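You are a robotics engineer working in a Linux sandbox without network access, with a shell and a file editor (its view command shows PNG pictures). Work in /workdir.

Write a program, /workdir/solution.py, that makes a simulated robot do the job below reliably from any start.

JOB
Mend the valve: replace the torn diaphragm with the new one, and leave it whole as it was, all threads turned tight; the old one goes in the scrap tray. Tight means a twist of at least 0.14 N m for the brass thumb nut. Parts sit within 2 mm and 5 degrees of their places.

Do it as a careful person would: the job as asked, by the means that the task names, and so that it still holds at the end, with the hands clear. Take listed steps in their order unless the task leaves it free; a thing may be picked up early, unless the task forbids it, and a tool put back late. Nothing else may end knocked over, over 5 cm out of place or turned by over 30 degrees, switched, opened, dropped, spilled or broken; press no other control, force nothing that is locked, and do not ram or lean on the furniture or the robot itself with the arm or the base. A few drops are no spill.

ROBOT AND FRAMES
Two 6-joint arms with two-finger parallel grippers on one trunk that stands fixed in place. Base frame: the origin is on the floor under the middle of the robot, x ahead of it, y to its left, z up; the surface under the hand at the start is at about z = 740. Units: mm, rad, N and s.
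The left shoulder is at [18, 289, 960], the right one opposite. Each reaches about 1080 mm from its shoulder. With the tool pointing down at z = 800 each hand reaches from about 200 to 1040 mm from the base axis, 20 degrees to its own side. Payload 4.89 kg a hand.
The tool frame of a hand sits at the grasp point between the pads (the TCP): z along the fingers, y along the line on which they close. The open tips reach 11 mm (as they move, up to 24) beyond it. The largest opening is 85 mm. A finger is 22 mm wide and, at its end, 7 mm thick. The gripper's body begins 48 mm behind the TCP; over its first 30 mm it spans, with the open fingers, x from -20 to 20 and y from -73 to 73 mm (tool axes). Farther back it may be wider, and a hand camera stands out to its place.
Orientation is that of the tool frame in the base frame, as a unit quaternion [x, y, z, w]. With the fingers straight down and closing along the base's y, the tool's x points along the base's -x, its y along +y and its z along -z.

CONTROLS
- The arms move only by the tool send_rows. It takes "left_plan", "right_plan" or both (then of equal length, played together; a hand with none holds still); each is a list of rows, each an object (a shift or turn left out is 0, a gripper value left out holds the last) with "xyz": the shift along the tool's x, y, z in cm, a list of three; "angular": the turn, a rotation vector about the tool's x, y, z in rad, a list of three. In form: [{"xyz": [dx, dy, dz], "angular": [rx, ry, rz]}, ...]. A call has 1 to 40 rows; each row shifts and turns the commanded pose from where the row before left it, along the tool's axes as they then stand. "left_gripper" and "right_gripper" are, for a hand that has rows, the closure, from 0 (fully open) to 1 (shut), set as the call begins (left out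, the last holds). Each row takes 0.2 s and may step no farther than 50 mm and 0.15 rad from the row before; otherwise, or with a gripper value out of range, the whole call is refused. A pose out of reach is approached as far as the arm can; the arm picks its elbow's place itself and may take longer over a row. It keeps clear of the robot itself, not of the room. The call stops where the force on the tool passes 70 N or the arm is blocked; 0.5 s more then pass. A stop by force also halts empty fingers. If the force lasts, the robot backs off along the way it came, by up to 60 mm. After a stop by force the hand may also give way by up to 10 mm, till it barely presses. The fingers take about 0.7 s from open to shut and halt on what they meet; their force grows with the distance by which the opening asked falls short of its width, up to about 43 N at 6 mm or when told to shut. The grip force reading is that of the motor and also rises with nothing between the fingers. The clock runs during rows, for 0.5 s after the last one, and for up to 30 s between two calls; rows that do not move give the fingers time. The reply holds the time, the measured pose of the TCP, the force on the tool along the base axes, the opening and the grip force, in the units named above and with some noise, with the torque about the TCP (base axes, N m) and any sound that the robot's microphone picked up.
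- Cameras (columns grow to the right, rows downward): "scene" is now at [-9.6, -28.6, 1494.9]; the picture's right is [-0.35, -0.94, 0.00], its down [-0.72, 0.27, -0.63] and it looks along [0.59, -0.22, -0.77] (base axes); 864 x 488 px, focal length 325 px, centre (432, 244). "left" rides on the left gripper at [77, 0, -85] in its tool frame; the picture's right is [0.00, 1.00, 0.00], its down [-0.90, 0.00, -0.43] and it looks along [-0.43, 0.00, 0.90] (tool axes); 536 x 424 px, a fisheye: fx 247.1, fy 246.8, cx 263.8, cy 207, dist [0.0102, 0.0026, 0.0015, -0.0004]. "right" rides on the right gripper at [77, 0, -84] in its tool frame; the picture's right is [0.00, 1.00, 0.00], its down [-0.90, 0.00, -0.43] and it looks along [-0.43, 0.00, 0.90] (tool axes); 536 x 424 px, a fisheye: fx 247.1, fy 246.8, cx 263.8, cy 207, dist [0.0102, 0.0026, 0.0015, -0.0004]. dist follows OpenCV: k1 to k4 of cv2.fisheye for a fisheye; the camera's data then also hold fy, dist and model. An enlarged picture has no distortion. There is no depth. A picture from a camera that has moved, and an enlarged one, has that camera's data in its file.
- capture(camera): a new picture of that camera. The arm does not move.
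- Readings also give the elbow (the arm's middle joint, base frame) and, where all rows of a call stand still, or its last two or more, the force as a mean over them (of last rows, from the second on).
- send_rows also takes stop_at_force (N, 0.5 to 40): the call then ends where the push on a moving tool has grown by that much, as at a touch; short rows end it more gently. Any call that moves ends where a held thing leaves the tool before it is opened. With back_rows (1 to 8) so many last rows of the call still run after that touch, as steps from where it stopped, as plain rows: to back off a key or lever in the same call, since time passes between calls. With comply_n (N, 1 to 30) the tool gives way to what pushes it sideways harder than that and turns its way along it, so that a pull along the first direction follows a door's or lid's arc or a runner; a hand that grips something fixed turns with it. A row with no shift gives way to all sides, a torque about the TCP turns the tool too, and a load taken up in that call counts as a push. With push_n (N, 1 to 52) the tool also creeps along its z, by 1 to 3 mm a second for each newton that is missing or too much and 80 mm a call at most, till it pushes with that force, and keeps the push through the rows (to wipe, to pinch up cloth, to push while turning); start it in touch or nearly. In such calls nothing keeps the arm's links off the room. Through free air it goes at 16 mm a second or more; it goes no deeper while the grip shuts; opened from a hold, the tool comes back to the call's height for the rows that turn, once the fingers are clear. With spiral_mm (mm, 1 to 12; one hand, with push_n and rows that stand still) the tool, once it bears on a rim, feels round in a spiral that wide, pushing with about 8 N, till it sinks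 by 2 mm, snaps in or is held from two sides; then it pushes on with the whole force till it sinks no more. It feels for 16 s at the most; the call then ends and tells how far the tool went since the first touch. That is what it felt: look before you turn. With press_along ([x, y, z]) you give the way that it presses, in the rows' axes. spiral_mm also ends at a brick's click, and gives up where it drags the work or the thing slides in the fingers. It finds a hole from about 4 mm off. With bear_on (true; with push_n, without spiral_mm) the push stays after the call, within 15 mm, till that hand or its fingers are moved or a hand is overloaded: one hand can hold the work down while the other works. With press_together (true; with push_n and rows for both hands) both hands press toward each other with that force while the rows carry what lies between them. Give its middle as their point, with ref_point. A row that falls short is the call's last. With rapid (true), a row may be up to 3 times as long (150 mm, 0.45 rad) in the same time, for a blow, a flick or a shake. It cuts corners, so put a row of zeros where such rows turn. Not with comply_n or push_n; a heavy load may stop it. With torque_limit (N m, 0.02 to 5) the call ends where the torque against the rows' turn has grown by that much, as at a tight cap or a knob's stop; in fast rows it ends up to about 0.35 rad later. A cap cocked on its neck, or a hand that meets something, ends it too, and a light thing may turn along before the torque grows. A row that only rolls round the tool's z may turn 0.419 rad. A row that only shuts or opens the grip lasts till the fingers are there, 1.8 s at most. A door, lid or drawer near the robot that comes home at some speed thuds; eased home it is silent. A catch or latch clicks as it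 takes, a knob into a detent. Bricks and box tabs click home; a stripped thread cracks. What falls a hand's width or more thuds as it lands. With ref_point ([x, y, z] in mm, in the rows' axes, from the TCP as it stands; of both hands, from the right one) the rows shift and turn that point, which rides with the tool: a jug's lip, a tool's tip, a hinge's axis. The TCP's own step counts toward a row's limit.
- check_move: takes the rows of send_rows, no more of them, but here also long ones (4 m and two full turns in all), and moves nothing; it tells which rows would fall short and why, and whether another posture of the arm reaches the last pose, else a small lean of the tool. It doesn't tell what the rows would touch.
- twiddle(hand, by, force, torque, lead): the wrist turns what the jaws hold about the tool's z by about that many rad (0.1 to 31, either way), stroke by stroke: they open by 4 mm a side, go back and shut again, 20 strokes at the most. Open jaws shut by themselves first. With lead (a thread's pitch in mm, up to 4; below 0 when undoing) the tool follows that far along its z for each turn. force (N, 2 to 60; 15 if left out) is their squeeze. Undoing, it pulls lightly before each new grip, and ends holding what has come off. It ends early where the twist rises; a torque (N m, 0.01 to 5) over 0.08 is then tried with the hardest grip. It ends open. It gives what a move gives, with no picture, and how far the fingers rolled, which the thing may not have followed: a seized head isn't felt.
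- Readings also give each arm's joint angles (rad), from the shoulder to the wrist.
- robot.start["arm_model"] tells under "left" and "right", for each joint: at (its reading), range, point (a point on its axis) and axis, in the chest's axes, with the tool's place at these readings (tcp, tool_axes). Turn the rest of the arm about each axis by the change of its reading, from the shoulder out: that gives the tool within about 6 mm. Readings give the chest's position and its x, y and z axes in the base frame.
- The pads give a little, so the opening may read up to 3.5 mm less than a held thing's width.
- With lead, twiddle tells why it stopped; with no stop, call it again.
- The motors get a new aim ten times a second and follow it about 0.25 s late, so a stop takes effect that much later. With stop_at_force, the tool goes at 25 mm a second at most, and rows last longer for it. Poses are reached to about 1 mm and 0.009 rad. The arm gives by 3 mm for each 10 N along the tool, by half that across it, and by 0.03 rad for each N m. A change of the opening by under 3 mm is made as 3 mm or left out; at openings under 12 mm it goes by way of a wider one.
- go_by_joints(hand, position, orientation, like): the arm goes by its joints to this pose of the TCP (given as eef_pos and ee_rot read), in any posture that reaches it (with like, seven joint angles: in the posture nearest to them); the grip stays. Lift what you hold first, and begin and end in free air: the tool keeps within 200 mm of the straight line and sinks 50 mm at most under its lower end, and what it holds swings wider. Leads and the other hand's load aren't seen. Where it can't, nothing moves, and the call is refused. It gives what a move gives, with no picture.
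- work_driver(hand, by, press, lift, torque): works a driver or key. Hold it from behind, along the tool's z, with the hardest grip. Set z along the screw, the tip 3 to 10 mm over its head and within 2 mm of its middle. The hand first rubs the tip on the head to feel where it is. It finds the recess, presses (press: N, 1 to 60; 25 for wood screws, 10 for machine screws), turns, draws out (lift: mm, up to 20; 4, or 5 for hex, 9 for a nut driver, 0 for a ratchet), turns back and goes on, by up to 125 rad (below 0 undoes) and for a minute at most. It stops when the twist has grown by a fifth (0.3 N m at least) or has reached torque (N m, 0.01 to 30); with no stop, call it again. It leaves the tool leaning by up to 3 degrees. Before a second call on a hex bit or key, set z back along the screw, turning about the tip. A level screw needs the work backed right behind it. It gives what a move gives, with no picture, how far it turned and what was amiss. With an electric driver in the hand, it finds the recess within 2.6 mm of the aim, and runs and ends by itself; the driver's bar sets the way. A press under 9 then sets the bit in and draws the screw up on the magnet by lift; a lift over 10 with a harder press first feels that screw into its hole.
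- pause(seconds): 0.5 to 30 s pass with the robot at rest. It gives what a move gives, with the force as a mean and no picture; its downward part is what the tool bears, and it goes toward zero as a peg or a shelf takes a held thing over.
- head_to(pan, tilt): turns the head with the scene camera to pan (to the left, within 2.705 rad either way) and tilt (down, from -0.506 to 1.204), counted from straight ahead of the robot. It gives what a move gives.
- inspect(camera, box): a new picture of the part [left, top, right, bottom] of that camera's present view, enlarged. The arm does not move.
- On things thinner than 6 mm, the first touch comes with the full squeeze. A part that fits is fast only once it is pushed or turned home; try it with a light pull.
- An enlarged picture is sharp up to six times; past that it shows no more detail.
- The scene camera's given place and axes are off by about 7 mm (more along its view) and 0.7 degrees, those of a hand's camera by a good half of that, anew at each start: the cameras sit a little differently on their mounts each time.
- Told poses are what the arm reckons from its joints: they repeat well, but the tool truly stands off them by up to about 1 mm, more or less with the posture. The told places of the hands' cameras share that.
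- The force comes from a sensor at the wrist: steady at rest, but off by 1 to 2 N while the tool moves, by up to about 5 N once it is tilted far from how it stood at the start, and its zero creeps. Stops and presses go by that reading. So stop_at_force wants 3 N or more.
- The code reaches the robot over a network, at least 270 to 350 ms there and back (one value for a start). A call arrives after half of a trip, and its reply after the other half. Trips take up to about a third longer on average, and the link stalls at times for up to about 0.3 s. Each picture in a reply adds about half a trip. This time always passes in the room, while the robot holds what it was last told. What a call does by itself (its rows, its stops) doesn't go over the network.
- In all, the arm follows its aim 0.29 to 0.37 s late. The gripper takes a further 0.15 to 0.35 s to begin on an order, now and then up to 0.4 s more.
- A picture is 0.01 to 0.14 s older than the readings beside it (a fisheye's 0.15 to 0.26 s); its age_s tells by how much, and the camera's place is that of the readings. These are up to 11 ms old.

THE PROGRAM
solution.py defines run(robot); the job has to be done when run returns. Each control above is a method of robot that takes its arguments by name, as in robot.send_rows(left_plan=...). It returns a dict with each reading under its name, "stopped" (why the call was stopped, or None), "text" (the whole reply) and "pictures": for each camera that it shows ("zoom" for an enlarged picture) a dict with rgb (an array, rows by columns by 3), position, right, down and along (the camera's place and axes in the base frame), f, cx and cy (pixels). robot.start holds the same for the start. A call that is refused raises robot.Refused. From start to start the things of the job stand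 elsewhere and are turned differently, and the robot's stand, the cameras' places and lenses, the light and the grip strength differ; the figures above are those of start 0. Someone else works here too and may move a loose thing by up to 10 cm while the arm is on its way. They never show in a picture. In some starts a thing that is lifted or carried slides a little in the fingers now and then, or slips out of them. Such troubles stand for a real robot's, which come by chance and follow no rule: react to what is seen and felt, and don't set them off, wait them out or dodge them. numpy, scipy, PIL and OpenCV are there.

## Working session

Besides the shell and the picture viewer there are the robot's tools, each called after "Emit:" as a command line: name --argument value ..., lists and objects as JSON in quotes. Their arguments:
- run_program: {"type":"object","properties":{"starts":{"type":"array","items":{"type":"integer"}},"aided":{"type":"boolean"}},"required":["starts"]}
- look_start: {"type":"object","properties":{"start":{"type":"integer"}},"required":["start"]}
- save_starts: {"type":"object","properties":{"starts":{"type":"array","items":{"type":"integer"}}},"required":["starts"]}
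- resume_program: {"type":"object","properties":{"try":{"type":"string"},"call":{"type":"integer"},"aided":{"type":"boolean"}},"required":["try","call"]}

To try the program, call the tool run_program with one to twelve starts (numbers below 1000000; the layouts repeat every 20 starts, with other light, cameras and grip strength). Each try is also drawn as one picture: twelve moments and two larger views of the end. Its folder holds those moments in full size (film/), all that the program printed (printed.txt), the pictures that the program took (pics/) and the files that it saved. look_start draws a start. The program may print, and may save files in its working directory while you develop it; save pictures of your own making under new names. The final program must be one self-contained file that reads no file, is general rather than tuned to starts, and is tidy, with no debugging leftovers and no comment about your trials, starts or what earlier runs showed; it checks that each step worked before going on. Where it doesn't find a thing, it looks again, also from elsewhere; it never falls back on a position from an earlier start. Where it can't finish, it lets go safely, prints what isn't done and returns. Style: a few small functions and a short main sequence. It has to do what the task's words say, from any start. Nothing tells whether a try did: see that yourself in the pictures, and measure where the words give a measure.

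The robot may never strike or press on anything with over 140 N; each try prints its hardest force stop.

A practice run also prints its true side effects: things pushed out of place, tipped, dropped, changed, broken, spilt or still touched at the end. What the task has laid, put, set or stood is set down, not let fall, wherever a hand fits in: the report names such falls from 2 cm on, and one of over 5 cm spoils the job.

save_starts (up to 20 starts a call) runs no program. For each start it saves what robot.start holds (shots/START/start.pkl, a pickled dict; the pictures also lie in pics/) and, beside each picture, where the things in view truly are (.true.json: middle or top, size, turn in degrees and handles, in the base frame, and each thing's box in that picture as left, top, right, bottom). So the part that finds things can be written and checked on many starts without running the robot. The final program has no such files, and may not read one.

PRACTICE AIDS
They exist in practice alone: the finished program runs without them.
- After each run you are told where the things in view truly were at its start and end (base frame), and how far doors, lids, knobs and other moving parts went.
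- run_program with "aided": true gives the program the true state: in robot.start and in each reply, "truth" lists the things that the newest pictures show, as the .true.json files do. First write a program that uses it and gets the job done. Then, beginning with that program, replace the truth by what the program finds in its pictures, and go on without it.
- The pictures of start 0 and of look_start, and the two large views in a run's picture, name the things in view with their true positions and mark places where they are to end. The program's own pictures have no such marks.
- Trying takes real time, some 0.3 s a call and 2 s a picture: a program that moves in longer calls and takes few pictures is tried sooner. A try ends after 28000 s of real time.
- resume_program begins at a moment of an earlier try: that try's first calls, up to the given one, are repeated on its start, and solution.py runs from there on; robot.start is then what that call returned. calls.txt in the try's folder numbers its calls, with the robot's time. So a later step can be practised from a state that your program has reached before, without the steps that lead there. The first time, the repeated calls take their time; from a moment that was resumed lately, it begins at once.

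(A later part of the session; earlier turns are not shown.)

```bash
cd /workdir && cat src/d_vision.py src/e_arm.py
```

```text
# ---------------------------------------------------------------- pictures

def colour_masks(image):
    """For each colour's name, where the image shows it; brightness counts from the green bench's."""
    r, g, b = image.transpose(2, 0, 1)
    most, least = image.max(axis=2), image.min(axis=2)
    green = (g > 1.06 * r) & (g > 0.99 * b) & (g > 45)
    level = np.median(g[green]) if green.mean() > 0.02 else 150
    masks = {
        "green": green,
        "blue": (b > 1.45 * r) & (b > 1.1 * g),
        "slate": (b > 1.1 * r) & (b > 1.02 * g),
        "brass": (r > 1.45 * b) & (g > 0.5 * r) & (g < 1.08 * r) & (r > 30),
        "red": (r > 1.7 * g) & (r > 40),
        "white": (r > 0.9 * g) & (b > 0.62 * r) & (g > 0.6 * level),
        "grey": (most - least < 0.2 * most) & (most > 0.5 * level),
        "burnt": least > 235,
        "dark": (most < 0.75 * level) & (most - least < 0.3 * most + 10),
    }
    return {name: mask.astype(np.float32) for name, mask in masks.items()}


def camera_pose(picture):
    axes = Rotation.from_matrix(np.c_[picture["right"], picture["down"], picture["along"]])
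    return pose_at(picture["position"], axes.as_rotvec())


class View:
    """A picture with its camera's geometry; mount corrects the told pose of the camera."""

    def __init__(self, picture, mount, hand):
        self.picture, self.hand = picture, hand
        self.pose = camera_pose(picture) @ mount
        self.image = cv2.GaussianBlur(picture["rgb"].astype(np.float32), (0, 0), 0.8)
        self.size = np.array(self.image.shape[1::-1])
        self.masks = colour_masks(self.image)

    def project(self, points, camera=None):
        pic = self.picture
        seen = local(self.pose if camera is None else camera, points)
        if "dist" in pic:
            aside = np.hypot(seen[..., 0], seen[..., 1]) + 1e-9
            angle = np.arctan2(aside, seen[..., 2])
            scale = angle * np.polyval([*pic["dist"][::-1], 1], np.minimum(angle, 1.6) ** 2) / aside
        else:
            scale = 1 / np.maximum(seen[..., 2], 1.0)
        return seen[..., :2] * scale[..., None] * [pic["f"], pic.get("fy", pic["f"])] + [pic["cx"], pic["cy"]]

    def shows(self, places, bodies=()):
        pixels = self.project(places)
        shown = np.all((pixels > 4) & (pixels < self.size - 5), axis=-1)
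        shown[shown] = in_sight(self.pose[:3, 3], places[shown], [*bodies, self.hand])
        return shown

    def density(self, place):
        """Pixels to the mm at that place."""
        return np.linalg.norm(self.project(place + self.pose[:3, 0]) - self.project(place))

    def edge_field(self, blur):
        """At each pixel the edge's doubled direction as a complex number, of length 1 if it is clear."""
        image = cv2.GaussianBlur(np.sqrt(self.image + 20), (0, 0), blur)
        down, right = np.gradient(image, axis=(0, 1))
        slope = (right + 1j * down) * blur
        return (slope ** 2).sum(axis=2) / ((np.abs(slope) ** 2).sum(axis=2) + 0.1)


def sample(image, pixels):
    flat = pixels.reshape(-1, 2).astype(np.float32)
    padded = np.resize(flat, (-(-len(flat) // 1024), 1024, 2))
    values = cv2.remap(image, padded, None, cv2.INTER_LINEAR, borderMode=cv2.BORDER_CONSTANT)
    return values.reshape(-1, *image.shape[2:])[:len(flat)].reshape(*pixels.shape[:-1], *image.shape[2:])


def seen_edges(view, shape, pose, others, stride=1):
    """The shape's edge points that the view shows, their pixels and the normals there."""
    points, ways = (found[::stride] for found in shape.edges(local(pose, view.pose[:3, 3])))
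    shown = view.shows(carried(pose, points), [(shape, pose), *others])
    points, ways = points[shown], ways[shown]
    pixels = view.project(carried(pose, points))
    along = view.project(carried(pose, points + 0.1 * ways)) - pixels
    along /= np.linalg.norm(along, axis=1, keepdims=True) + 1e-9
    return points, pixels, along[:, ::-1] * [1, -1]


def colour_match(view, shape, pose, others, offsets=np.zeros((1, 3))):
    """For each offset of the shape, the share of its visible skin that has its colour."""
    points, colours = shape.skin()
    places = carried(pose, points)
    shown = view.shows(places, [(shape, pose), *others])
    total = np.zeros(len(offsets))
    for colour in set(colours[shown]):
        pixels = view.project(places[shown & (colours == colour)] + offsets[:, None])
        total += sample(np.maximum(view.masks[colour], 0.6 * view.masks["burnt"]), pixels).sum(axis=1)
    return total / max(shown.sum(), 1)


def search(views, shape, poses, offsets, step, others, colour_weight=0.7):
    """Try each pose at each offset; gives each pose at its best offset, the best matches first."""
    place = carried(poses[0], shape.middle)
    fields = [view.edge_field(max(0.8, 0.5 * step * view.density(place))) for view in views]
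    fields = [np.dstack([field.real, field.imag]).astype(np.float32) for field in fields]
    found = []
    for pose in poses:
        score = np.zeros(len(offsets))
        for view, field in zip(views, fields):
            points, _, normals = seen_edges(view, shape, pose, others, stride=2)
            if len(points):
                doubled = np.c_[normals[:, 0] ** 2 - normals[:, 1] ** 2, 2 * normals.prod(axis=1)]
                seen = sample(field, view.project(carried(pose, points) + offsets[:, None]))
                score += np.einsum("ijk,jk->i", seen, doubled) / (len(points) + 5)
            score += colour_weight * colour_match(view, shape, pose, others, offsets)
        found.append((score.max(), shifted(pose, offsets[score.argmax()])))
    return [pose for _, pose in sorted(found, key=lambda pair: -pair[0])]


def find_edges(view, pixels, normals, reach):
    """For each pixel the offset along its normal of the best edge within reach, and its strength."""
    ticks = np.arange(-np.ceil(reach) - 2, np.ceil(reach) + 3)
    along = normals[:, ::-1] * [1, -1]
    line = pixels[:, None] + ticks[:, None] * normals[:, None]
    profile = np.mean([sample(view.image, line + k * along[:, None]) for k in (-3, -1.5, 0, 1.5, 3)], axis=0)
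    slope = np.linalg.norm(np.diff(np.sqrt(profile + 20) * 20, axis=1), axis=2)
    middle = ticks[1:-2] + 0.5
    before, here, after = slope[:, :-2], slope[:, 1:-1], slope[:, 2:]
    worth = np.sqrt(here) * ((here >= before) & (here > after)) * np.exp(-(middle / reach) ** 2)
    best = (np.arange(len(pixels)), worth.argmax(axis=1))
    fine = 0.5 * (before - after)[best] / np.minimum((before - 2 * here + after)[best], -1e-6)
    return middle[best[1]] + np.clip(fine, -0.5, 0.5), here[best] * (worth[best] > 0)


def match_edges(view, shape, pose, others, reach):
    """Pair the shape's edge points with edges of the picture that lie within reach (mm)."""
    points, pixels, normals = seen_edges(view, shape, pose, others)
    if len(points) < 8:
        return points[:0], normals[:0], np.zeros(0), np.zeros(0)
    span = max(2.0, reach * view.density(carried(pose, shape.middle)))
    offset, strength = find_edges(view, pixels, normals, span)
    weight = np.clip(strength / 6 - 0.15, 0, 1) / (0.25 * span)
    return points, normals, np.einsum("ij,ij->i", pixels, normals) + offset, weight


def align(views, shape, pose, others, slack, reach, axes=np.eye(3), mount_slack=(0,) * 6, seen_at=None):
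    """Fit a shape's edges to the pictures, searching within reach (mm) and then ever nearer.

    slack tells how far the pose may be off along and about the axes (0: not at all), and
    mount_slack the same of the camera's mount. seen_at gives a pose for each view where the
    views disagree at first. Returns the pose and the change of the mount.
    """
    spread = np.r_[slack, mount_slack].astype(float)
    cameras = [view.pose for view in views]

    def unpack(values):
        step = np.zeros(12)
        step[spread > 0] = values * spread[spread > 0]
        return nudged(pose, step[:6], axes, shape.middle), pose_at(step[6:9], step[9:])

    def misfit(values, matches, robust):
        now, change = unpack(values)
        rows = [values]
        for view, camera, (points, normals, goal, weight) in zip(views, cameras, matches):
            pixels = view.project(carried(now, points), camera @ change)
            error = weight * (np.einsum("ij,ij->i", pixels, normals) - goal)
            if robust:
                error = np.sign(error) * np.sqrt(np.log1p(error ** 2))
            rows.append(error * np.sqrt(60 / (len(error) + 30)))
        return np.concatenate(rows)

    values, now, change = np.zeros(np.count_nonzero(spread)), pose, np.eye(4)
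    for reach in np.geomspace(reach, min(reach, 0.45), 5):
        matches = [match_edges(view, shape, at, others, reach) for view, at in zip(views, seen_at or [now] * len(views))]
        values = least_squares(misfit, values, args=(matches, not seen_at), max_nfev=12).x
        now, change, seen_at = *unpack(values), None
        for view, camera in zip(views, cameras):
            view.pose = camera @ change
    return now, change


def edge_matches(view, shape, pose, others):
    """How well the picture bears out each of the shape's edge points that it shows, from 0 to 1."""
    _, pixels, normals = seen_edges(view, shape, pose, others)
    if len(pixels) < 15:
        return np.zeros(0)
    near = max(1.3, 0.5 * view.density(carried(pose, shape.middle)))
    offset, strength = find_edges(view, pixels, normals, 1.5 * near)
    return (np.abs(offset) < near) * np.clip(strength / 2.5 - 0.6, 0, 1)


def agreement(views, shape, pose, others):
    """How well the pictures bear out the shape's edges and its colours there, each from 0 to 1."""
    matches = [edge_matches(view, shape, pose, others) for view in views]
    colours = [colour_match(view, shape, pose, others)[0] for view, found in zip(views, matches) if len(found)]
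    return (np.concatenate(matches).mean(), np.mean(colours)) if colours else (0.0, 0.0)


def votes(view, colour, size, places, known):
    """For each place: +1 if the view shows an unexplained patch of that colour and radius, -1 if the bench."""
    mask = view.masks[colour].copy()
    for shape, pose in [*known, view.hand]:
        for prism, rim in shape.rims:
            if prism.colour == colour or (prism.colour and prism.half_y > 100) or shape is view.hand[0]:
                hull = cv2.convexHull(view.project(carried(pose, rim)).astype(np.int32))
                cv2.fillConvexPoly(mask, hull, 0)
                cv2.polylines(mask, [hull], True, 0, 11 if prism.half_y > 100 else 3)
    size *= view.picture["f"] / (view.pose[2, 3] - BENCH)
    vote = cv2.GaussianBlur(mask - view.masks["green"], (0, 0), 0.1 * size + 0.7) - cv2.GaussianBlur(mask, (0, 0), 2 * size)
    return sample(vote, view.project(places))


# ---------------------------------------------------------------- the arms

DOWN = np.diag([-1.0, 1.0, -1.0, 1.0])
LEANS = np.radians([-45, 60])  # how far a hand near the bench may pitch, camera down and camera up
WRIST_RANGE = 2.98
SPAN = 802.0
FULL_OPENING = 85.0


def tool_at(place, yaw, pitch=0.0, roll=0.0):
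    """A pose of the tool; without pitch and roll its fingers point straight down."""
    return turned(place, yaw, pitch, roll) @ DOWN


def tip_reach(opening):
    """How far the finger tips reach beyond the TCP."""
    return np.sqrt(57.15 ** 2 - (opening / 2 - 6.2) ** 2) - 33.1


@lru_cache(None)
def hand_model(opening):
    """The fingers as the camera sees them, points that fill the whole hand, and the room each needs."""
    tip, half = tip_reach(opening), opening / 2
    pads, links = [], [Prism(20, 65 + opening / 10, 2, -95, -58, "dark")]
    for side in (-1, 1):
        pads += [Prism(11, 3.5, 1, tip - 37.5, tip, "dark", 0, side * (half + 3.5)),
                 Prism(7, 3, 1, tip - 37.5, tip - 7, "dark", 0, side * (half + 10))]
        links += [Prism(14, 15, 2, tip - 62, tip - 35, "dark", 0, side * (half + 15)),
                  Prism(15, 26 - half / 8, 2, -58, -40, "dark", 0, side * (37 + 0.4 * half))]
    body = [disc(78, -205, -95, "dark"), Prism(10, 14, 2, -126, -85, "dark", -45), Prism(33, 17, 2, -125, -86, "dark", 67)]
    points, room = [], []
    for prisms, step, margin in ((pads, 4, 1.0), (links, 7, 2.0), (body, 13, 7.0)):
        points.append(np.vstack([filling(prism, step) for prism in prisms]))
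        room.append(np.full(len(points[-1]), margin))
    return Shape(*pads, *links), np.vstack(points), np.concatenate(room)


class Arm:
    """One arm with its hand and camera. load is the part that it holds, and hold that part's pose in the tool."""

    def __init__(self, robot, name):
        self.robot, self.name, self.side = robot, name, 1 if name == "left" else -1
        self.base = np.add(robot.start["chest position"], robot.start["arm_model"][name]["point"][0])
        self.home = tool_at((400, 500 * self.side, 1150), 0)
        self.mount = np.eye(4)
        self.load, self.hold, self.width = None, None, None
        self.note(robot.start)
        self.tool_from_camera = np.linalg.inv(camera_pose(robot.start["pictures"][name])) @ self.pose

    def note(self, reply):
        """Take in a reply's readings, and tell of a part that has left the fingers."""
        self.pose = pose_at(reply[f"{self.name}_eef_pos"], Rotation.from_quat(reply[f"{self.name}_ee_rot"]).as_rotvec())
        self.force = np.array(reply.get(f"{self.name}_mean force", reply[f"{self.name}_contact_force"]))
        self.opening, self.stopped = reply[f"{self.name}_opening"], reply["stopped"]
        if self.load and self.opening < self.width - 4.5:
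            part, self.load = self.load, None
            part.last_pose = self.pose @ self.hold
            raise Trouble(f"the {part.name} slipped out of the fingers")

    def grasp(self, hold):
        """Note the load's pose in the tool; the jaws have centred it."""
        self.hold = shifted(hold, (0, -carried(hold, self.load.shape.middle)[1], 0))

    def heading(self, tool):
        """The way that the arm points when the tool is there; the wrist's range is centred on it."""
        x, y, _ = carried(tool, (0, 0, -242)) - self.base
        return np.arctan2(y, x) + self.side * np.arcsin(min(1, 133 / np.hypot(x, y)))

    def coordinates(self, tool):
        """Place, yaw, pitch and roll of a tool pose, the yaw as the wrist gets there."""
        yaw, pitch, roll = Rotation.from_matrix((tool @ DOWN)[:3, :3]).as_euler("ZYX")
        heading = self.heading(tool)
        return np.r_[tool[:3, 3], heading + wrapped(yaw - heading), pitch, roll]

    def wrist_angle(self, tool):
        return self.coordinates(tool)[3] - self.heading(tool)

    def joints(self, tool):
        """Places along the wrist and the forearm."""
        heading = self.heading(tool)
        across = np.array([-np.sin(heading), np.cos(heading), 0])
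        link = np.cross(across, tool[:3, 2])
        wrist = carried(tool, (0, 0, -242))
        knee = wrist + 100 * link / np.linalg.norm(link)
        end = knee + 133 * self.side * across
        return np.array([end, wrist, knee, end + 0.15 * (self.base - end), end + 0.3 * (self.base - end)])

    def span(self, tool):
        return np.linalg.norm(self.joints(tool)[0] - self.base)

    def reaches(self, tool):
        return 220 < self.span(tool) < SPAN and abs(self.wrist_angle(tool)) < WRIST_RANGE - 0.35 * tilt_of(tool @ DOWN)

    def homeward(self, place):
        return (self.base - place) * (1, 1, 0) / gap(self.base, place)

    def raised(self, tool, height):
        """The pose lifted to that height at least, and drawn in as far as the arm's length demands."""
        tool = at_least(tool, height)
        while self.span(tool) > SPAN - 12:
            tool = shifted(tool, 4 * self.homeward(tool[:3, 3]))
        return tool

    def between(self, start, goal, step, turn):
        """The poses on the way from start to goal, at most that step and turn apart."""
        a, b = self.coordinates(start), self.coordinates(goal)
        count = max(1, np.linalg.norm((b - a)[:3]) / step, np.linalg.norm((b - a)[3:]) / turn)
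        return [tool_at(now[:3], *now[3:]) for now in np.linspace(a, b, int(np.ceil(count)) + 1)[1:]]

    def send(self, rows, opening=None, **options):
        if opening is not None:
            options[f"{self.name}_gripper"] = float(np.clip(1 - opening / FULL_OPENING, 0, 1))
        self.note(self.robot.send_rows(**{f"{self.name}_plan": rows}, **options))

    def move(self, *goals, step=40.0, **options):
        """Go through the goals in straight lines. False if the hand met something or fell short."""
        poses = [self.pose]
        for goal in goals:
            poses += self.between(poses[-1], goal, step, 0.12)
        steps = [np.linalg.inv(a) @ b for a, b in zip(poses, poses[1:])]
        rows = [{"xyz": (s[:3, 3] / 10).tolist(), "angular": Rotation.from_matrix(s[:3, :3]).as_rotvec().tolist()} for s in steps]
        for first in range(0, len(rows), 40):
            self.send(rows[first:first + 40], **options)
            if self.stopped or not is_near(self.pose, poses[min(first + 40, len(rows))], 8, 0.1):
                return False
        return True

    def go_home(self):
        return is_near(self.pose, self.home, 20, 0.2) or self.move(self.raised(self.pose, 1000), self.home)

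    def jaws(self, opening):
        self.send([{}], opening)

    def let_go(self, opening):
        if self.load:
            self.load.pose, self.load = self.pose @ self.hold, None
        self.jaws(opening)

    def twist(self, angle, lead=THREAD_PITCH, **options):
        """Turn the hand about its own axis, clockwise from above, following the thread."""
        count = int(np.ceil(abs(angle) / 0.41))
        advance = lead * angle / (2 * np.pi)
        self.send([{"xyz": [0, 0, advance / 10 / count], "angular": [0, 0, angle / count]}] * count, **options)

    def view(self, picture):
        self.pose = camera_pose(picture) @ self.tool_from_camera
        return View(picture, self.mount, (hand_model(round(self.opening))[0], self.pose))

    def look(self):
        return self.view(self.robot.capture(camera=self.name)["pictures"][self.name])

    def look_at(self, place, radius):
        """An enlarged picture of the ball round that place."""
        whole = self.look()
        half = int(np.clip(radius * whole.density(place), 45, 200))
        column, row = np.clip(whole.project(place), half, whole.size - half).astype(int).tolist()
        box = [column - half, row - half, column + half, row + half]
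        return self.view(self.robot.inspect(camera=self.name, box=box)["pictures"]["zoom"])
```

```bash
cd /workdir && cat src/f_cell.py
```

```text
# ---------------------------------------------------------------- getting about

class Cell:
    """The two arms and what is known of the bench."""

    def __init__(self, robot):
        self.arms = [Arm(robot, "left"), Arm(robot, "right")]
        self.kit = Kit()


def is_free(kit, arm, tool, opening, *but, margin=0.0):
    """Whether the arm reaches that pose and touches neither the bench nor a known thing there."""
    if not arm.reaches(tool):
        return False
    _, points, needed = hand_model(round(opening))
    places = np.vstack([carried(tool, points), arm.joints(tool)])
    needed = np.r_[needed, np.full(5, 60.0)] + margin
    return np.all(places[:, 2] - BENCH > needed) and np.all(kit.room(places, *but) > needed)


def load_is_free(kit, arm, tool, margin):
    if not arm.load:
        return True
    return kit.air(carried(tool @ arm.hold, np.vstack([arm.load.shape.hull, arm.load.shape.skin()[0]]))).min() > margin


def travel(cell, arm, goal, opening=None):
    """Go to the goal by the lowest way that is clear, with the other arm out of the way."""
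    if not all(other.go_home() for other in cell.arms if other is not arm):
        raise Trouble("the other arm does not get out of the way")
    openings = {round(arm.opening), round(opening or arm.opening)}
    for height in np.arange(min(arm.pose[2, 3], goal[2, 3]), 1150, 12):
        rise, fall = at_least(arm.pose, height), at_least(goal, height)
        way = [rise, fall] + arm.between(rise, fall, 12, 0.15)
        if all(load_is_free(cell.kit, arm, tool, 7) and is_free(cell.kit, arm, tool, width, margin=10)
               for tool in way for width in openings):
            break
    else:
        rise, fall = arm.raised(arm.pose, 1000), arm.raised(goal, 1000)
    step = 20 if arm.load else 40
    risen = rise[2, 3] < arm.pose[2, 3] + 1 or arm.move(rise, step=step)
    if not (risen and arm.move(fall, step=step, opening=opening) and arm.move(goal, step=step)):
        raise Trouble(f"the {arm.name} arm does not get through")


def viewpoint(cell, arm, place, wrist, pitch=0.0, height=55.0):
    """The lowest free pose of the hand over the place or a little short of it; None if there is none."""
    yaw = arm.heading(tool_at(place, 0)) + wrist
    for short, more in product(range(0, 130, 20), range(0, 200, 15)):
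        tool = tool_at(place + short * arm.homeward(place), yaw, pitch) @ pose_at((0, 0, -height - more))
        if is_free(cell.kit, arm, tool, FULL_OPENING, margin=12):
            return tool
    return None


# ---------------------------------------------------------------- finding things

STANDING = (3, 3, 0, 0, 0, 0.1)
ANYHOW = (3, 3, 3, 0.15, 0.15, 0.15)


def is_borne_out(edges, colours=1.0):
    return edges > 0.8 or (edges > 0.6 and colours > 0.4)


def is_apart(kit, thing, pose):
    """Whether the thing at that pose leaves the other things their places."""
    core = carried(pose, thing.shape.core())
    return np.sum(kit.room(core, thing) < -0.5) <= 0.15 * len(core)


def calibrate(cell, arm, thing):
    """Find how the camera really sits on the hand, from pictures of one standing thing from all sides."""
    shape, views, seen_at = thing.shape, [], []
    top = carried(thing.pose, (0, 0, shape.hull[:, 2].max()))
    others = []
    for wrist, pitch, aside in ((0, 0, -25), (0, 0.35, 25), (1.9, 0, 0), (-1.9, 0, 0), (-1.0, -0.25, 0)):
        tool = viewpoint(cell, arm, top + (0, aside, 0), wrist, pitch)
        if tool is None:
            continue
        travel(cell, arm, tool, FULL_OPENING)
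        views.append(arm.look_at(top - 15 * UP, min(shape.radius, 45) + 18))
        poses = [spun(thing.pose, angle) for angle in np.radians([-8, -4, 0, 4, 8])]
        best = search(views[-1:], shape, poses, lattice((20, 20, 0), 2), 2, others)[0]
        seen_at.append(align(views[-1:], shape, best, others, (3, 3, 3, 0, 0, 0.05), 2)[0])
    if len(views) >= 3:
        start = turned((*np.mean(seen_at, axis=0)[:2, 3], thing.pose[2, 3]), yaw_of(seen_at[0]))
        pose, change = align(views, shape, start, others, (8, 8, 1, 0, 0, 0.05), 1.2,
                             mount_slack=(5, 5, 5, 0.01, 0.01, 0.01), seen_at=seen_at)
        if is_borne_out(*agreement(views, shape, pose, others)):
            thing.pose, arm.mount = pose, arm.mount @ change
            return
    raise Trouble(f"the {arm.name} camera could not be set up on the {thing.name}")


def lookouts(cell, centre):
    """Wide pictures of the bench from one side after another, first near the centre and then farther off."""
    ring = [(-50, 0, 0), (0, 130, -1.2), (0, -130, 1.6), (70, 0, -2.6), (-120, 260, -0.6), (-120, -260, 1.0), (-180, 0, 0)]
    arm = cell.arms[0]
    for x, y, wrist in ring:
        place = np.array([centre[0] + x, centre[1] + y, BENCH])
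        tool = viewpoint(cell, arm, place, wrist, height=330 if cell.kit.leaflet.pose is None else 220)
        if tool is not None:
            travel(cell, arm, tool, FULL_OPENING)
            yield arm.look()


def likely_places(kit, thing, views, centre, heights, tried):
    """The places that the views favour for the thing, the best first, but for those already tried."""
    plane = lattice((330, 480, 0), 5) + (*centre[:2], BENCH)
    places = np.vstack([plane + height * UP for height in heights])
    size = min(thing.shape.radius, 150)
    score = sum(votes(view, thing.colour, size, places, kit.bodies(thing)) for view in views)
    places, score = places[score > 0.25], score[score > 0.25]
    room = kit.room(places, thing)
    score -= 9 * (room < 2) + 0.02 * np.maximum(np.minimum(room, places[:, 2] - BENCH) - heights[0], 0)
    score -= 0.001 * np.linalg.norm((places - centre)[:, :2], axis=1)
    for _ in range(3):
        for place in tried:
            score[np.linalg.norm(places - place, axis=1) < max(size, 20)] = 0
        if score.max(initial=0) <= 0.25:
            return
        best = places[score.argmax()]
        near = np.linalg.norm(places - best, axis=1) < thing.shape.radius
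        tried.append(np.average(places[near], axis=0, weights=np.maximum(score[near] - 0.5 * score.max(), 0)))
        yield tried[-1]


def recognise_standing(kit, thing, views, places):
    """The pose of a large thing that stands on the bench near one of the places, if the views bear it out."""
    shape, others = thing.shape, kit.bodies(thing)
    step = 4 if shape.radius < 120 else 10
    found, most = None, 0.9
    for place in places:
        poses = [turned((*place[:2], BENCH), yaw) @ thing.stance for yaw in circle(36)]
        for pose in search(views, shape, poses, lattice((14 * step, 14 * step, 0), step), step, others)[:4]:
            pose = align(views, shape, pose, others, (8, 8, 0, 0, 0, 0.1), 2 * step)[0]
            edges, colours = agreement(views, shape, pose, others)
            if edges > 0.33 and edges + colours > most and is_apart(kit, thing, pose):
                found, most = pose, edges + colours
        if most > 1.3:
            break
    return found


def find_standing(cell, things, centre):
    """Find large things that stand on the bench, looking from ever more sides."""
    views = []
    for view in lookouts(cell, centre):
        views.append(view)
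        for thing in things:
            if thing.pose is None and len(views) > 1:
                places = likely_places(cell.kit, thing, views, centre, [thing.stance[2, 3] + 10], [])
                thing.pose = recognise_standing(cell.kit, thing, views, places)
        if all(thing.pose is not None for thing in things):
            return


def close_looks(cell, arm, place, radius, wrists):
    views = []
    for wrist in wrists:
        tool = viewpoint(cell, arm, place + 0.5 * radius * UP, wrist, height=60)
        if tool is not None:
            travel(cell, arm, tool, FULL_OPENING)
            views.append(arm.look_at(place, radius + 14))
    return views


def orientations(part):
    """Turns that between them come near to every way in which the part may lie."""
    for tilt in np.radians([0, 22, 45, 68, 90, 112, 135, 158, 180]):
        for yaw in circle(max(1, round(18 * np.sin(tilt)))):
            for spin in [0] if part.round else circle(24)[:6]:
                yield spun(turned((0, 0, 0), yaw, tilt), spin)


def candidate_places(kit, part, views, place, step):
    """The places near the given one that best suit the part's colour, and where something bears it."""
    places = place + lattice((30, 30, 24), step)
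    air = kit.air(places, part)
    places = places[(places[:, 2] > BENCH + 1) & (air < part.shape.radius + step)]
    score = -0.004 * np.linalg.norm(places - place, axis=1)
    for view in views:
        blur = 0.4 * part.shape.radius * view.density(place)
        score += sample(cv2.GaussianBlur(view.masks[part.colour] - view.masks["green"], (0, 0), blur), view.project(places))
    return places[np.argsort(-score)[:400]]


def merit(kit, part, views, pose):
    """Ranks poses of a part: by how much of the pictures they explain, and by whether it could lie so."""
    shape, others = part.shape, kit.bodies(part)
    explained = np.mean([np.sum(edge_matches(view, shape, pose, others) - 0.5) for view in views]) / len(shape.hull)
    air = kit.air(carried(pose, shape.hull), part).min()
    edges, colours = agreement(views, shape, pose, others)
    unlikely = 0.05 * max(air - 1.5, 0) + 0.2 * max(-air - 1.5, 0) + 2 * (not is_apart(kit, part, pose))
    return edges + 0.5 * colours + 2 * explained - unlikely


def flipped(part, pose):
    return nudged(pose, np.r_[0, 0, 0, 1, -1, 0] * np.pi / np.sqrt(2), pose[:3, :3], part.shape.middle)


def recognise_part(kit, part, views, place):
    """The pose of a part that lies in any way near the place, if the views bear it out."""
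    shape, others = part.shape, kit.bodies(part)
    step = shape.radius / 7

    def best_fit(poses, reach):
        fits = [align(views, shape, pose, others, ANYHOW, reach)[0] for pose in poses]
        return max(fits, key=lambda pose: merit(kit, part, views, pose))

    places = candidate_places(kit, part, views, place, step)
    poses = [shifted(pose, places[0] - carried(pose, shape.middle)) for pose in orientations(part)]
    by_edges = search(views, shape, poses, places - places[0], step, [], colour_weight=0.1)
    by_colours = search(views, shape, poses, places - places[0], step, others)
    pose = best_fit([*by_edges[:12], *by_colours[:8], kit.seat(part)], 1.5 * step)
    spins = [0] if part.round else circle(4)
    pose = best_fit([spun(twin, spin) for twin in (pose, flipped(part, pose)) for spin in spins], 1.0)
    if part in kit.reversible and tilt_of(pose) > np.pi / 2:
        pose = flipped(part, pose)
    if not part.round:
        pose = max((spun(pose, spin) for spin in part.spins), key=lambda twin: twin[:3, 0] @ part.last_pose[:3, 0])
    return pose if is_apart(kit, part, pose) and is_borne_out(*agreement(views, shape, pose, others)) else None


def beneath(kit, part, place):
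    """Where the part comes to rest if it falls straight down from the place."""
    column = place - np.arange(0, 500, 2)[:, None] * UP
    return column[np.argmax(kit.air(column, part) < part.shape.middle[2] + 3)]


def leads(cell, part):
    """Places where the part may lie: under where it was last, where wide pictures suggest, and its seat."""
    kit, views, tried = cell.kit, [], []
    if part.last_pose is not None:
        yield beneath(kit, part, carried(part.last_pose, part.shape.middle))
    heights = np.arange(0.6 * part.shape.middle[2] + 3, 160, 8)
    for view in lookouts(cell, kit.valve.place):
        views.append(view)
        if len(views) > 1:
            yield from likely_places(kit, part, views, kit.valve.place, heights, tried)
        if len(views) == 2:
            yield carried(kit.seat(part), part.shape.middle)


def find_part(cell, part):
    """Search the bench and the valve for a part."""
    for place in leads(cell, part):
        arm = next((arm for arm in cell.arms if gap(arm.base, place) < 930), cell.arms[0])
        views = close_looks(cell, arm, place, part.shape.radius + 16, (2.1, 0, -2.1))
        part.pose = recognise_part(cell.kit, part, views, place) if len(views) > 1 else None
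        if part.pose is not None:
            if part is cell.kit.cylinder and tilt_of(part.pose) > 1.9:
                cell.kit.spill()
            return
    raise Stuck(f"the {part.name} is nowhere to be seen")


def confirm(kit, part, views):
    """Whether the views show the part about where it is thought to be; its pose is then made exact."""
    shape, others = part.shape, kit.bodies(part)
    poses = [nudged(part.pose, np.r_[0, 0, 0, 0, 0, yaw], np.eye(3), shape.middle) for yaw in ([0] if part.round else [0, -0.1, 0.1])]
    best = search(views, shape, poses, lattice((5, 5, 0), 1), 1, others)[0]
    slack = (2, 2, 0, 0, 0, 0.05) if len(views) == 1 else (2, 2, 2, 0.05, 0.05, 0.05)
    pose = align(views, shape, best, others, slack, 1.0)[0]
    if is_borne_out(*agreement(views, shape, pose, others)):
        part.pose = pose
    else:
        part.lose()
    return part.pose is not None


def is_there(kit, arm, thing):
    return confirm(kit, thing, [arm.look_at(thing.place, thing.shape.radius + 12)])


def check_hold(arm):
    """Measure how the part lies between the fingers now. False if it cannot be made out."""
    shape = arm.load.shape
    views = [arm.look_at(carried(arm.pose @ arm.hold, shape.middle), shape.radius + 8)]
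    axes, thought = arm.pose[:3, :3], arm.pose @ arm.hold
    for span, pitches in ((1, [0]), (10, np.radians(np.arange(-40, 41, 5)))):
        poses = [nudged(thought, np.r_[0, 0, 0, 0, pitch, 0], axes, shape.middle) for pitch in pitches]
        best = search(views, shape, poses, lattice((span, 0, span), 1) @ axes.T, 1, [])[0]
        pose = align(views, shape, best, [], (1.5, 0.3, 0.7, 0, 0.03, 0.005), 1.0, axes)[0]
        if is_borne_out(agreement(views, shape, pose, [])[0]):
            arm.grasp(np.linalg.inv(arm.pose) @ pose)
            return True
    return False
```

```bash
cd /workdir && cat src/g_handle.py src/h_job.py
```

```text
# ---------------------------------------------------------------- handling parts

PLAY = 12    # how much wider than a part the jaws open
SQUEEZE = 7  # how much narrower than a part they are told to shut
PULL = 3.5   # how far the hand draws back to try whether a nut is free
STROKE = 5.4
TORQUES = (0.3, 0.3, 0.25, 0.21)  # for a nut, in N m; the lesser ones in case the fingers slip on it


def backed(tool, distance):
    return tool @ pose_at((0, 0, -distance))


def lean_of(hold):
    """The pitch of the hand at which a part that is held so stands upright."""
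    return np.arctan2(hold[0, 2], -hold[2, 2])


def levelled(part):
    """The part's pose without the noise in its tilt, and a round part's with its y axis level."""
    pose, tilt = part.pose, tilt_of(part.pose)
    if tilt < 0.05:
        pose = turned((0, 0, 0), 0 if part.round else yaw_of(pose))
    elif part.round:
        pose = turned((0, 0, 0), np.arctan2(pose[1, 2], pose[0, 2]), tilt)
    return shifted(pose, part.place - carried(pose, part.shape.middle))


def grasps(arm, part):
    """Tool poses that grip the part, those first that let it be stood up with the least leaning."""
    found = []
    for (rank, grip), pitch in product(enumerate(part.grips), np.linspace(*LEANS, 22)):
        for way in grip.ways:
            x, y, z = part.pose[:3, :3] @ (np.cos(way), np.sin(way), 0)
            if abs(z) > 0.45:
                continue
            tool = turned(carried(part.pose, grip.point), np.arctan2(-x, y), 0, np.arcsin(z)) @ tool_at((0, 0, 0), 0, pitch)
            lean = lean_of(tool.T @ part.pose)
            cost = (4 * abs(lean - np.clip(lean, *LEANS)) + abs(lean) + 0.7 * abs(pitch) + 3 * abs(z)
                    + 0.05 * abs(arm.wrist_angle(tool)) + 0.5 * rank)
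            for depth, aside in product(np.arange(grip.depth, 1.9, -1.5), (0, -5, 5)):
                loss = 0.3 * (grip.depth / depth - 1) + 0.04 * abs(aside)
                found.append((cost + loss, tool @ pose_at((aside, 0, depth - tip_reach(grip.width))), grip.width))
    return [(tool, width) for _, tool, width in sorted(found, key=lambda entry: entry[0])]


def best_grasp(cell, part, arms):
    """The first of the arms that can grip the part, with its tool pose and the part's width there."""
    for arm in arms:
        for tool, width in grasps(arm, part):
            if any(is_near(tool, other, 8, 0.5) for other in part.blocked):
                continue
            if (all(is_free(cell.kit, arm, backed(tool, back), width + PLAY) for back in (0, 12, 25, 40, 55))
                    and is_free(cell.kit, arm, tool, width, part)):
                return arm, tool, width
    raise Stuck(f"no hand can get at the {part.name}")


def close_on(arm, part, width, squeeze=SQUEEZE):
    arm.jaws(width - squeeze)
    if not width - 4 < arm.opening < width + 3:
        arm.jaws(width + PLAY)
        part.lose()
        raise Trouble(f"the fingers missed the {part.name}")


def take(arm, part, tool, width):
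    """Count the part as held by the tool at that pose."""
    arm.load, arm.width = part, width
    arm.grasp(np.linalg.inv(tool) @ part.pose)
    part.pose = None


def lift(kit, arm):
    """Draw the part off what it lies on, along its own axis where that points up, and clear of the studs."""
    part, pose = arm.load, arm.pose @ arm.hold
    goals = [shifted(arm.pose, 25 * (pose[:3, 2] if 0.15 < tilt_of(pose) < 1 else UP))]
    lowest = carried(pose, part.shape.hull)[:, 2].min()
    if gap(pose[:3, 3], kit.valve.place) < 45 and lowest > BENCH + 50:
        goals.append(at_least(goals[0], arm.pose[2, 3] + kit.valve.pose[2, 3] + STUD_TOP + 8 - lowest))
    arm.move(*goals, step=5, stop_at_force=25)
    if arm.stopped:
        arm.let_go(arm.width + PLAY)
        part.lose()
        raise Trouble(f"the {part.name} does not come free")


def pick_up(cell, part, arms):
    kit = cell.kit
    part.pose = thought = levelled(part)
    arm, tool, width = best_grasp(cell, part, arms)
    travel(cell, arm, backed(tool, 55), width + PLAY)
    if not is_there(kit, arm, part):
        raise Trouble(f"the {part.name} is not where it was")
    if part in kit.nuts and is_on_stud(kit, part):
        unscrew(kit, arm, part)
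    else:
        tool = part.pose @ np.linalg.inv(thought) @ tool
        if not arm.move(tool, step=5, stop_at_force=8):
            part.blocked = [*part.blocked[-2:], tool]
            part.lose()
            raise Trouble(f"the fingers met something at the {part.name}")
        close_on(arm, part, width)
        take(arm, part, arm.pose, width)
    lift(kit, arm)


def lower(arm, tool, beyond, force):
    """Go gently down to the pose and a little beyond; how far above it the hand came to bear."""
    if arm.pose[2, 3] - tool[2, 3] < 8 or arm.move(shifted(tool, 6 * UP), step=3, stop_at_force=force + 1):
        arm.move(shifted(tool, -beyond * UP), step=1, stop_at_force=force)
    return arm.pose[2, 3] - tool[2, 3]


def resting_poses(kit, arm, spot):
    """Free tool poses that put the part down at the spot, as nearly upright as may be."""
    lean, yaw = np.clip(lean_of(arm.hold), *LEANS), arm.coordinates(arm.pose)[3]
    hull, middle = carried(arm.hold, arm.load.shape.hull), carried(arm.hold, arm.load.shape.middle)
    for pitch, turn in product(np.linspace(lean, 0, 1 + int(abs(lean) / 0.06)), sorted(wrapped(circle(12)), key=abs)):
        tool = tool_at((0, 0, 0), yaw + turn, pitch)
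        lowest = carried(tool, np.vstack([hull, hand_model(round(arm.opening))[1]]))[:, 2].min()
        tool = shifted(tool, spot - np.r_[carried(tool, middle)[:2], lowest])
        stages = [shifted(tool, 3 * UP), shifted(tool, 45 * UP), backed(tool, 55)]
        if all(is_free(kit, arm, stage, arm.width + PLAY) for stage in stages):
            yield tool


def looks_bare(arm, spot):
    """Whether the camera sees only the bench round the spot below the held part."""
    view, radius = arm.look(), arm.load.shape.radius + 6
    places = spot + lattice((radius, radius, 0), 3)
    shown = view.shows(places, [(arm.load.shape, arm.pose @ arm.hold)])
    green = sample(cv2.dilate(view.masks["green"], np.ones((5, 5))), view.project(places))
    return np.mean(shown & (green < 0.5)) < 0.12


def hover_over(cell, arm, spot):
    """Carry the held part to just above the spot. False if the arm cannot put it down there."""
    tool = next(resting_poses(cell.kit, arm, spot), None)
    if tool is not None:
        travel(cell, arm, shifted(tool, 45 * UP))
    return tool is not None


def set_down(kit, arm, spot):
    """Lower the held part on to the spot, let go, and see how it stands."""
    part = arm.load
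    check_hold(arm)
    tool = next(resting_poses(kit, arm, spot), None)
    if tool is None or abs(lower(arm, tool, 10, 4)) > 8:
        kit.shunned.append(spot)
        raise Trouble(f"the {part.name} does not come to rest where it should")
    arm.move(shifted(arm.pose, (arm.force[2] > 3) * UP))
    arm.let_go(arm.width + PLAY)
    arm.move(backed(arm.pose, 55))
    if tilt_of(part.pose) > 0.25:
        part.lose()
    else:
        part.pose = turned((*part.place[:2], spot[2]), yaw_of(part.pose))
        is_there(kit, arm, part)


def free_spots(cell, part):
    """Places on the bench that both arms reach, with room for the part and the fingers, nearest first."""
    kit, centre = cell.kit, cell.kit.valve.pose[:3, 3]
    spots = lattice((260, 260, 0), 20) + centre
    spots = spots[(kit.room(spots + 5 * UP) > part.shape.radius + 32) & (np.linalg.norm(spots - centre, axis=1) > 120)]
    for spot in sorted(spots, key=lambda spot: gap(spot, centre) + 2 * max(0, spot[0] - centre[0] + 50)):
        if all(gap(spot, other) > 45 for other in kit.shunned) and all(gap(spot, arm.base) < 860 for arm in cell.arms):
            yield spot


def park(cell, arm):
    """Set the held part down on the bench; where no spot looks bare, touch alone decides."""
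    spots = (spot for spot in free_spots(cell, arm.load) if hover_over(cell, arm, spot))
    for count, spot in enumerate(spots):
        if count > 3 or looks_bare(arm, spot):
            set_down(cell.kit, arm, spot)
            return True
        cell.kit.shunned.append(spot)
    raise Stuck(f"there is no room for the {arm.load.name}")


def is_off_valve(kit, part):
    return part.place[2] < BENCH + 45


def is_upright(kit, part):
    return tilt_of(part.pose) < 0.15


def stands_alone(kit, part):
    return is_upright(kit, part) and part.pose[2, 3] < BENCH + 12


def scrap(cell, arm):
    """Lay the held part in the tray. False if this arm cannot."""
    kit, tray = cell.kit, cell.kit.tray
    for _ in range(3):
        if tray.pose is None:
            find_standing(cell, [tray], kit.valve.place)
        if tray.pose is None:
            break
        if not hover_over(cell, arm, carried(tray.pose, TRAY_FLOOR * UP)):
            return False
        tray.pose = recognise_standing(kit, tray, [arm.look_at(tray.place, tray.shape.radius)], [tray.place])
        if tray.pose is not None:
            set_down(kit, arm, carried(tray.pose, TRAY_FLOOR * UP))
            return True
    raise Stuck("the scrap tray is nowhere to be seen")


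def is_scrapped(kit, part):
    return kit.tray.pose is not None and np.all(np.abs(local(kit.tray.pose, part.place)) < (38, 58, 28))


def seat_for(kit, arm):
    """The pose of the held part in its seat, turned so that the hand has room there; None if there is none."""
    part = arm.load
    if abs(lean_of(arm.hold)) > (1.5 if part is kit.piston else 0.2):
        return None
    wrist = STROKE / 2 if part in kit.nuts else arm.wrist_angle(arm.pose)
    offset = (kit.new.pose - kit.seat(kit.new))[:3, 3] * (1, 1, 0) if part is kit.pad else part.rest * UP
    seats = [spun(shifted(kit.seat(part), offset), spin) for spin in part.spins]
    if part.round:
        seats.sort(key=lambda seat: abs(arm.wrist_angle(seat @ np.linalg.inv(arm.hold)) - wrist))
    for seat in seats:
        tool = seat @ np.linalg.inv(arm.hold)
        if all(is_free(kit, arm, shifted(tool, rise * UP), arm.width + PLAY, margin=-0.5) for rise in (1, 15, 40, 80)):
            return seat
    return None


def insert(arm, seat):
    """Lower the held part into its seat; where it catches on the way, feel round for the opening."""
    part, tool = arm.load, seat @ np.linalg.inv(arm.hold)
    arm.move(shifted(tool, (part.entry + 3) * UP), step=4, stop_at_force=12)
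    if part.entry < 5 or arm.move(shifted(tool, (part.entry - 5) * UP), step=1, stop_at_force=8):
        lower(arm, tool, 5, 6 if part.round else 12)
    for enough in (0.7, 1.8, 1.8, 1.8):
        if arm.pose[2, 3] - tool[2, 3] > enough:
            arm.send([{}] * 2, push_n=8, spiral_mm=3, press_along=(-arm.pose[2, :3]).tolist())
    if arm.pose[2, 3] - tool[2, 3] > 2.5:
        raise Trouble(f"the {part.name} does not go into its seat")


def fit(cell, arm):
    """Put the held part in its place in the valve. False if it has to be gripped anew for that."""
    kit, part = cell.kit, arm.load
    seat = seat_for(kit, arm) if arm is cell.arms[0] else None
    if seat is None:
        return False
    hover = shifted(seat, (kit.valve.pose[2, 3] + STUD_TOP + 8 - seat[2, 3]) * UP)
    travel(cell, arm, hover @ np.linalg.inv(arm.hold))
    if not check_hold(arm) or seat_for(kit, arm) is None:
        return False
    insert(arm, seat)
    if part in kit.nuts:
        arm.twist(arm.wrist_angle(arm.pose) + STROKE / 2)
    arm.let_go(arm.width + PLAY)
    arm.move(backed(arm.pose, 55))
    inspect_seat(cell, part, seat)
    return True


def inspect_seat(cell, part, seat):
    """Look from two sides how the part lies that should be at that pose."""
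    part.pose = seat
    confirm(cell.kit, part, close_looks(cell, cell.arms[0], part.place, part.shape.radius, (0.9, -0.9)))


def is_seated(kit, part, above=0.0):
    """Whether the part is in its place and turn, and lies flat there, or no more than so far above."""
    seat = kit.seat(part)
    turn = min(abs(wrapped(yaw_of(part.pose) - yaw_of(seat) - spin)) for spin in part.spins)
    rise = part.pose[2, 3] - seat[2, 3]
    return (gap(part.pose[:3, 3], seat[:3, 3]) < 2.2 and (part.round or turn < 0.07)
            and rise > -2.5 and rise + 20 * tilt_of(part.pose) < 2 + above)


def is_on_stud(kit, nut):
    return is_seated(kit, nut, above=nut.rest + 0.5)


def back_off(cell):
    for arm in cell.arms:
        if arm.pose[2, 3] < 1000:
            arm.move(arm.raised(arm.pose, arm.pose[2, 3] + 80), step=10)


def bring(cell, part, deliver, has_arrived, arms):
    """Get the part from wherever it is to where deliver puts it, whatever goes wrong on the way."""
    if part in cell.kit.riders:
        return
    troubled = False
    for _ in range(30):
        holder = next((arm for arm in cell.arms if arm.load), None)
        try:
            if troubled:
                back_off(cell)
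            if holder:
                if troubled or not deliver(cell, holder):
                    park(cell, holder)
                if troubled:
                    part.lose()
            elif part.pose is None:
                find_part(cell, part)
            elif has_arrived(cell.kit, part):
                return
            else:
                pick_up(cell, part, arms)
            troubled = False
        except Trouble as trouble:
            print(f"Trying again: {trouble}.")
            troubled = True
    raise Stuck(f"the {part.name} does not get to its place")


# ---------------------------------------------------------------- the thumb nuts

def over_nut(kit, arm, nut, wrist):
    """With open fingers, turn the wrist to that angle and come down round the nut's head."""
    grip = nut.grips[0]
    place = np.r_[kit.seat(nut)[:2, 3], nut.pose[2, 3] + grip.point[2] - grip.depth + tip_reach(grip.width)]
    tool = tool_at(place, arm.heading(tool_at(place, 0)) + wrist)
    if abs(arm.wrist_angle(arm.pose) - wrist) > 0.1:
        arm.twist(arm.wrist_angle(arm.pose) - wrist, lead=0)
    if not arm.move(tool, step=5, stop_at_force=8):
        raise Trouble(f"the fingers met something at the {nut.name}")


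def turn_nut(kit, arm, nut, way, squeeze, **options):
    """One stroke of the wrist, on (1) or off (-1); the fingers stay shut."""
    over_nut(kit, arm, nut, way * STROKE / 2)
    unloaded = arm.force
    close_on(arm, nut, nut.grips[0].width, squeeze)
    arm.twist(way * STROKE, **options)
    height = nut.pose[2, 3] - kit.seat(nut)[2, 3] - way * THREAD_PITCH * STROKE / (2 * np.pi)
    nut.pose = shifted(kit.seat(nut), np.clip(height, 0, nut.rest) * UP)
    return unloaded


def comes_free(arm, unloaded):
    """Pull lightly on what the fingers hold; whether it follows."""
    height = arm.pose[2, 3]
    arm.send([{"xyz": [0, 0, -PULL / 20]}] * 2 + [{}] * 3)
    return unloaded[2] - arm.force[2] < 4.5 and arm.pose[2, 3] - height > PULL / 4


def unscrew(kit, arm, nut):
    """Undo the nut till a light pull shows it free, and keep hold of it."""
    width = nut.grips[0].width
    for _ in range(12):
        unloaded = turn_nut(kit, arm, nut, -1, SQUEEZE)
        before = arm.pose
        if comes_free(arm, unloaded):
            return take(arm, nut, before, width)
        arm.send([{"xyz": [0, 0, PULL / 10]}])
        arm.jaws(width + PLAY)
    raise Stuck(f"the {nut.name} does not come off")


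def go_to_nut(cell, arm, nut):
    travel(cell, arm, tool_at(nut.pose[:3, 3] + 50 * UP, arm.coordinates(arm.pose)[3]), nut.grips[0].width + PLAY)


def run_down(cell, arm, nut):
    """Screw the nut on till it bears on the cover; whether it got there."""
    kit, width = cell.kit, nut.grips[0].width
    go_to_nut(cell, arm, nut)
    for _ in range(11):
        turn_nut(kit, arm, nut, 1, 3, torque_limit=0.15)
        bears = "torque" in (arm.stopped or "")
        arm.jaws(width + PLAY)
        if bears:
            break
    arm.move(backed(arm.pose, 40))
    inspect_seat(cell, nut, nut.pose)
    return nut.pose is not None and is_seated(kit, nut)


def screw_on(cell, nut):
    for _ in range(3):
        bring(cell, nut, fit, is_on_stud, cell.arms)
        try:
            if run_down(cell, cell.arms[0], nut):
                return
        except Trouble as trouble:
            print(f"Trying again: {trouble}.")
            back_off(cell)
        bring(cell, nut, park, is_off_valve, cell.arms)
    raise Stuck(f"the {nut.name} does not run down its thread")


def tighten(cell, nut):
    arm = cell.arms[0]
    go_to_nut(cell, arm, nut)
    for torque in TORQUES:
        over_nut(cell.kit, arm, nut, 1.5)
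        arm.note(arm.robot.twiddle(hand=arm.name, by=3.0, force=20, torque=torque, lead=THREAD_PITCH))
        tight = "torque asked for" in (arm.stopped or "")
        arm.jaws(nut.grips[0].width + PLAY)
        if tight:
            arm.move(backed(arm.pose, 40))
            return
    raise Trouble(f"the {nut.name} does not get tight")


# ---------------------------------------------------------------- the job

def find_valve(cell):
    """Find the valve and set up both cameras on it."""
    kit = cell.kit
    whole = kit.whole_valve()
    find_standing(cell, [whole], np.array([680, 50, BENCH]))
    if whole.pose is None:
        raise Trouble("the valve is nowhere to be seen")
    for arm in reversed(cell.arms):
        calibrate(cell, arm, whole)
    kit.valve.pose = whole.pose
    for part in kit.stack:
        part.pose = kit.seat(part)


def look_round(cell):
    """Find what stands round the valve."""
    kit = cell.kit
    find_standing(cell, [kit.leaflet, kit.tray, kit.rest], kit.valve.place)
    if kit.tray.pose is None:
        raise Trouble("the scrap tray is nowhere to be seen")
    find_part(cell, kit.new)


def take_off(cell, part):
    bring(cell, part, park, is_off_valve, cell.arms)


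def throw_away(cell, part):
    arms = sorted(cell.arms, key=lambda arm: gap(arm.base, cell.kit.tray.place))
    bring(cell, part, scrap, is_scrapped, arms)


def put_in(cell, part):
    bring(cell, part, fit, is_seated, cell.arms)


def look_into(cell, cylinder):
    """See that the sleeve still stands on the piston in the cylinder; if not, find it and set it aside."""
    kit = cell.kit
    bring(cell, cylinder, park, is_upright, cell.arms)
    if kit.riders:
        if confirm(kit, kit.sleeve, close_looks(cell, cell.arms[0], carried(cylinder.pose, 30 * UP), 22, (0.9, -0.9))):
            return
        kit.spill()
    bring(cell, kit.sleeve, park, stands_alone, cell.arms)


def withdraw(cell):
    """Set down what a hand still holds, and take both hands away from the bench."""
    for arm in cell.arms:
        try:
            if arm.load:
                back_off(cell)
                park(cell, arm)
        except (Trouble, Stuck) as trouble:
            print(f"While letting go: {trouble}.")
        if not arm.load:
            arm.go_home()


def plan(kit):
    """The leaflet's steps backwards, and then forwards with the new diaphragm."""
    return ([(take_off, part) for part in (*kit.nuts, kit.cover, kit.cylinder)]
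            + [(look_into, kit.cylinder)]
            + [(take_off, part) for part in (kit.piston, kit.guide, kit.pad)]
            + [(throw_away, kit.old)]
            + [(put_in, part) for part in (kit.new, kit.pad, kit.guide, kit.cylinder)]
            + [(look_into, kit.cylinder)]
            + [(put_in, part) for part in (kit.piston, kit.sleeve, kit.cover)]
            + [(step, nut) for step in (screw_on, tighten) for nut in kit.nuts])


def persist(cell, step, *things):
    """Do a step, and begin it anew if it goes wrong."""
    for _ in range(3):
        try:
            return step(cell, *things)
        except Trouble as trouble:
            print(f"Trying again: {trouble}.")
            back_off(cell)
    raise Stuck("the same step went wrong three times")


def run(robot):
    cell = Cell(robot)
    steps = plan(cell.kit)
    try:
        persist(cell, find_valve)
        persist(cell, look_round)
        while steps:
            persist(cell, *steps[0])
            steps.pop(0)
        print("The valve is mended.")
    except (Trouble, Stuck, robot.Refused) as trouble:
        print(f"Stopped: {trouble}.")
        for step, part in steps:
            print(f"Not done: {step.__name__.replace('_', ' ')} the {part.name}.")
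    withdraw(cell)
```

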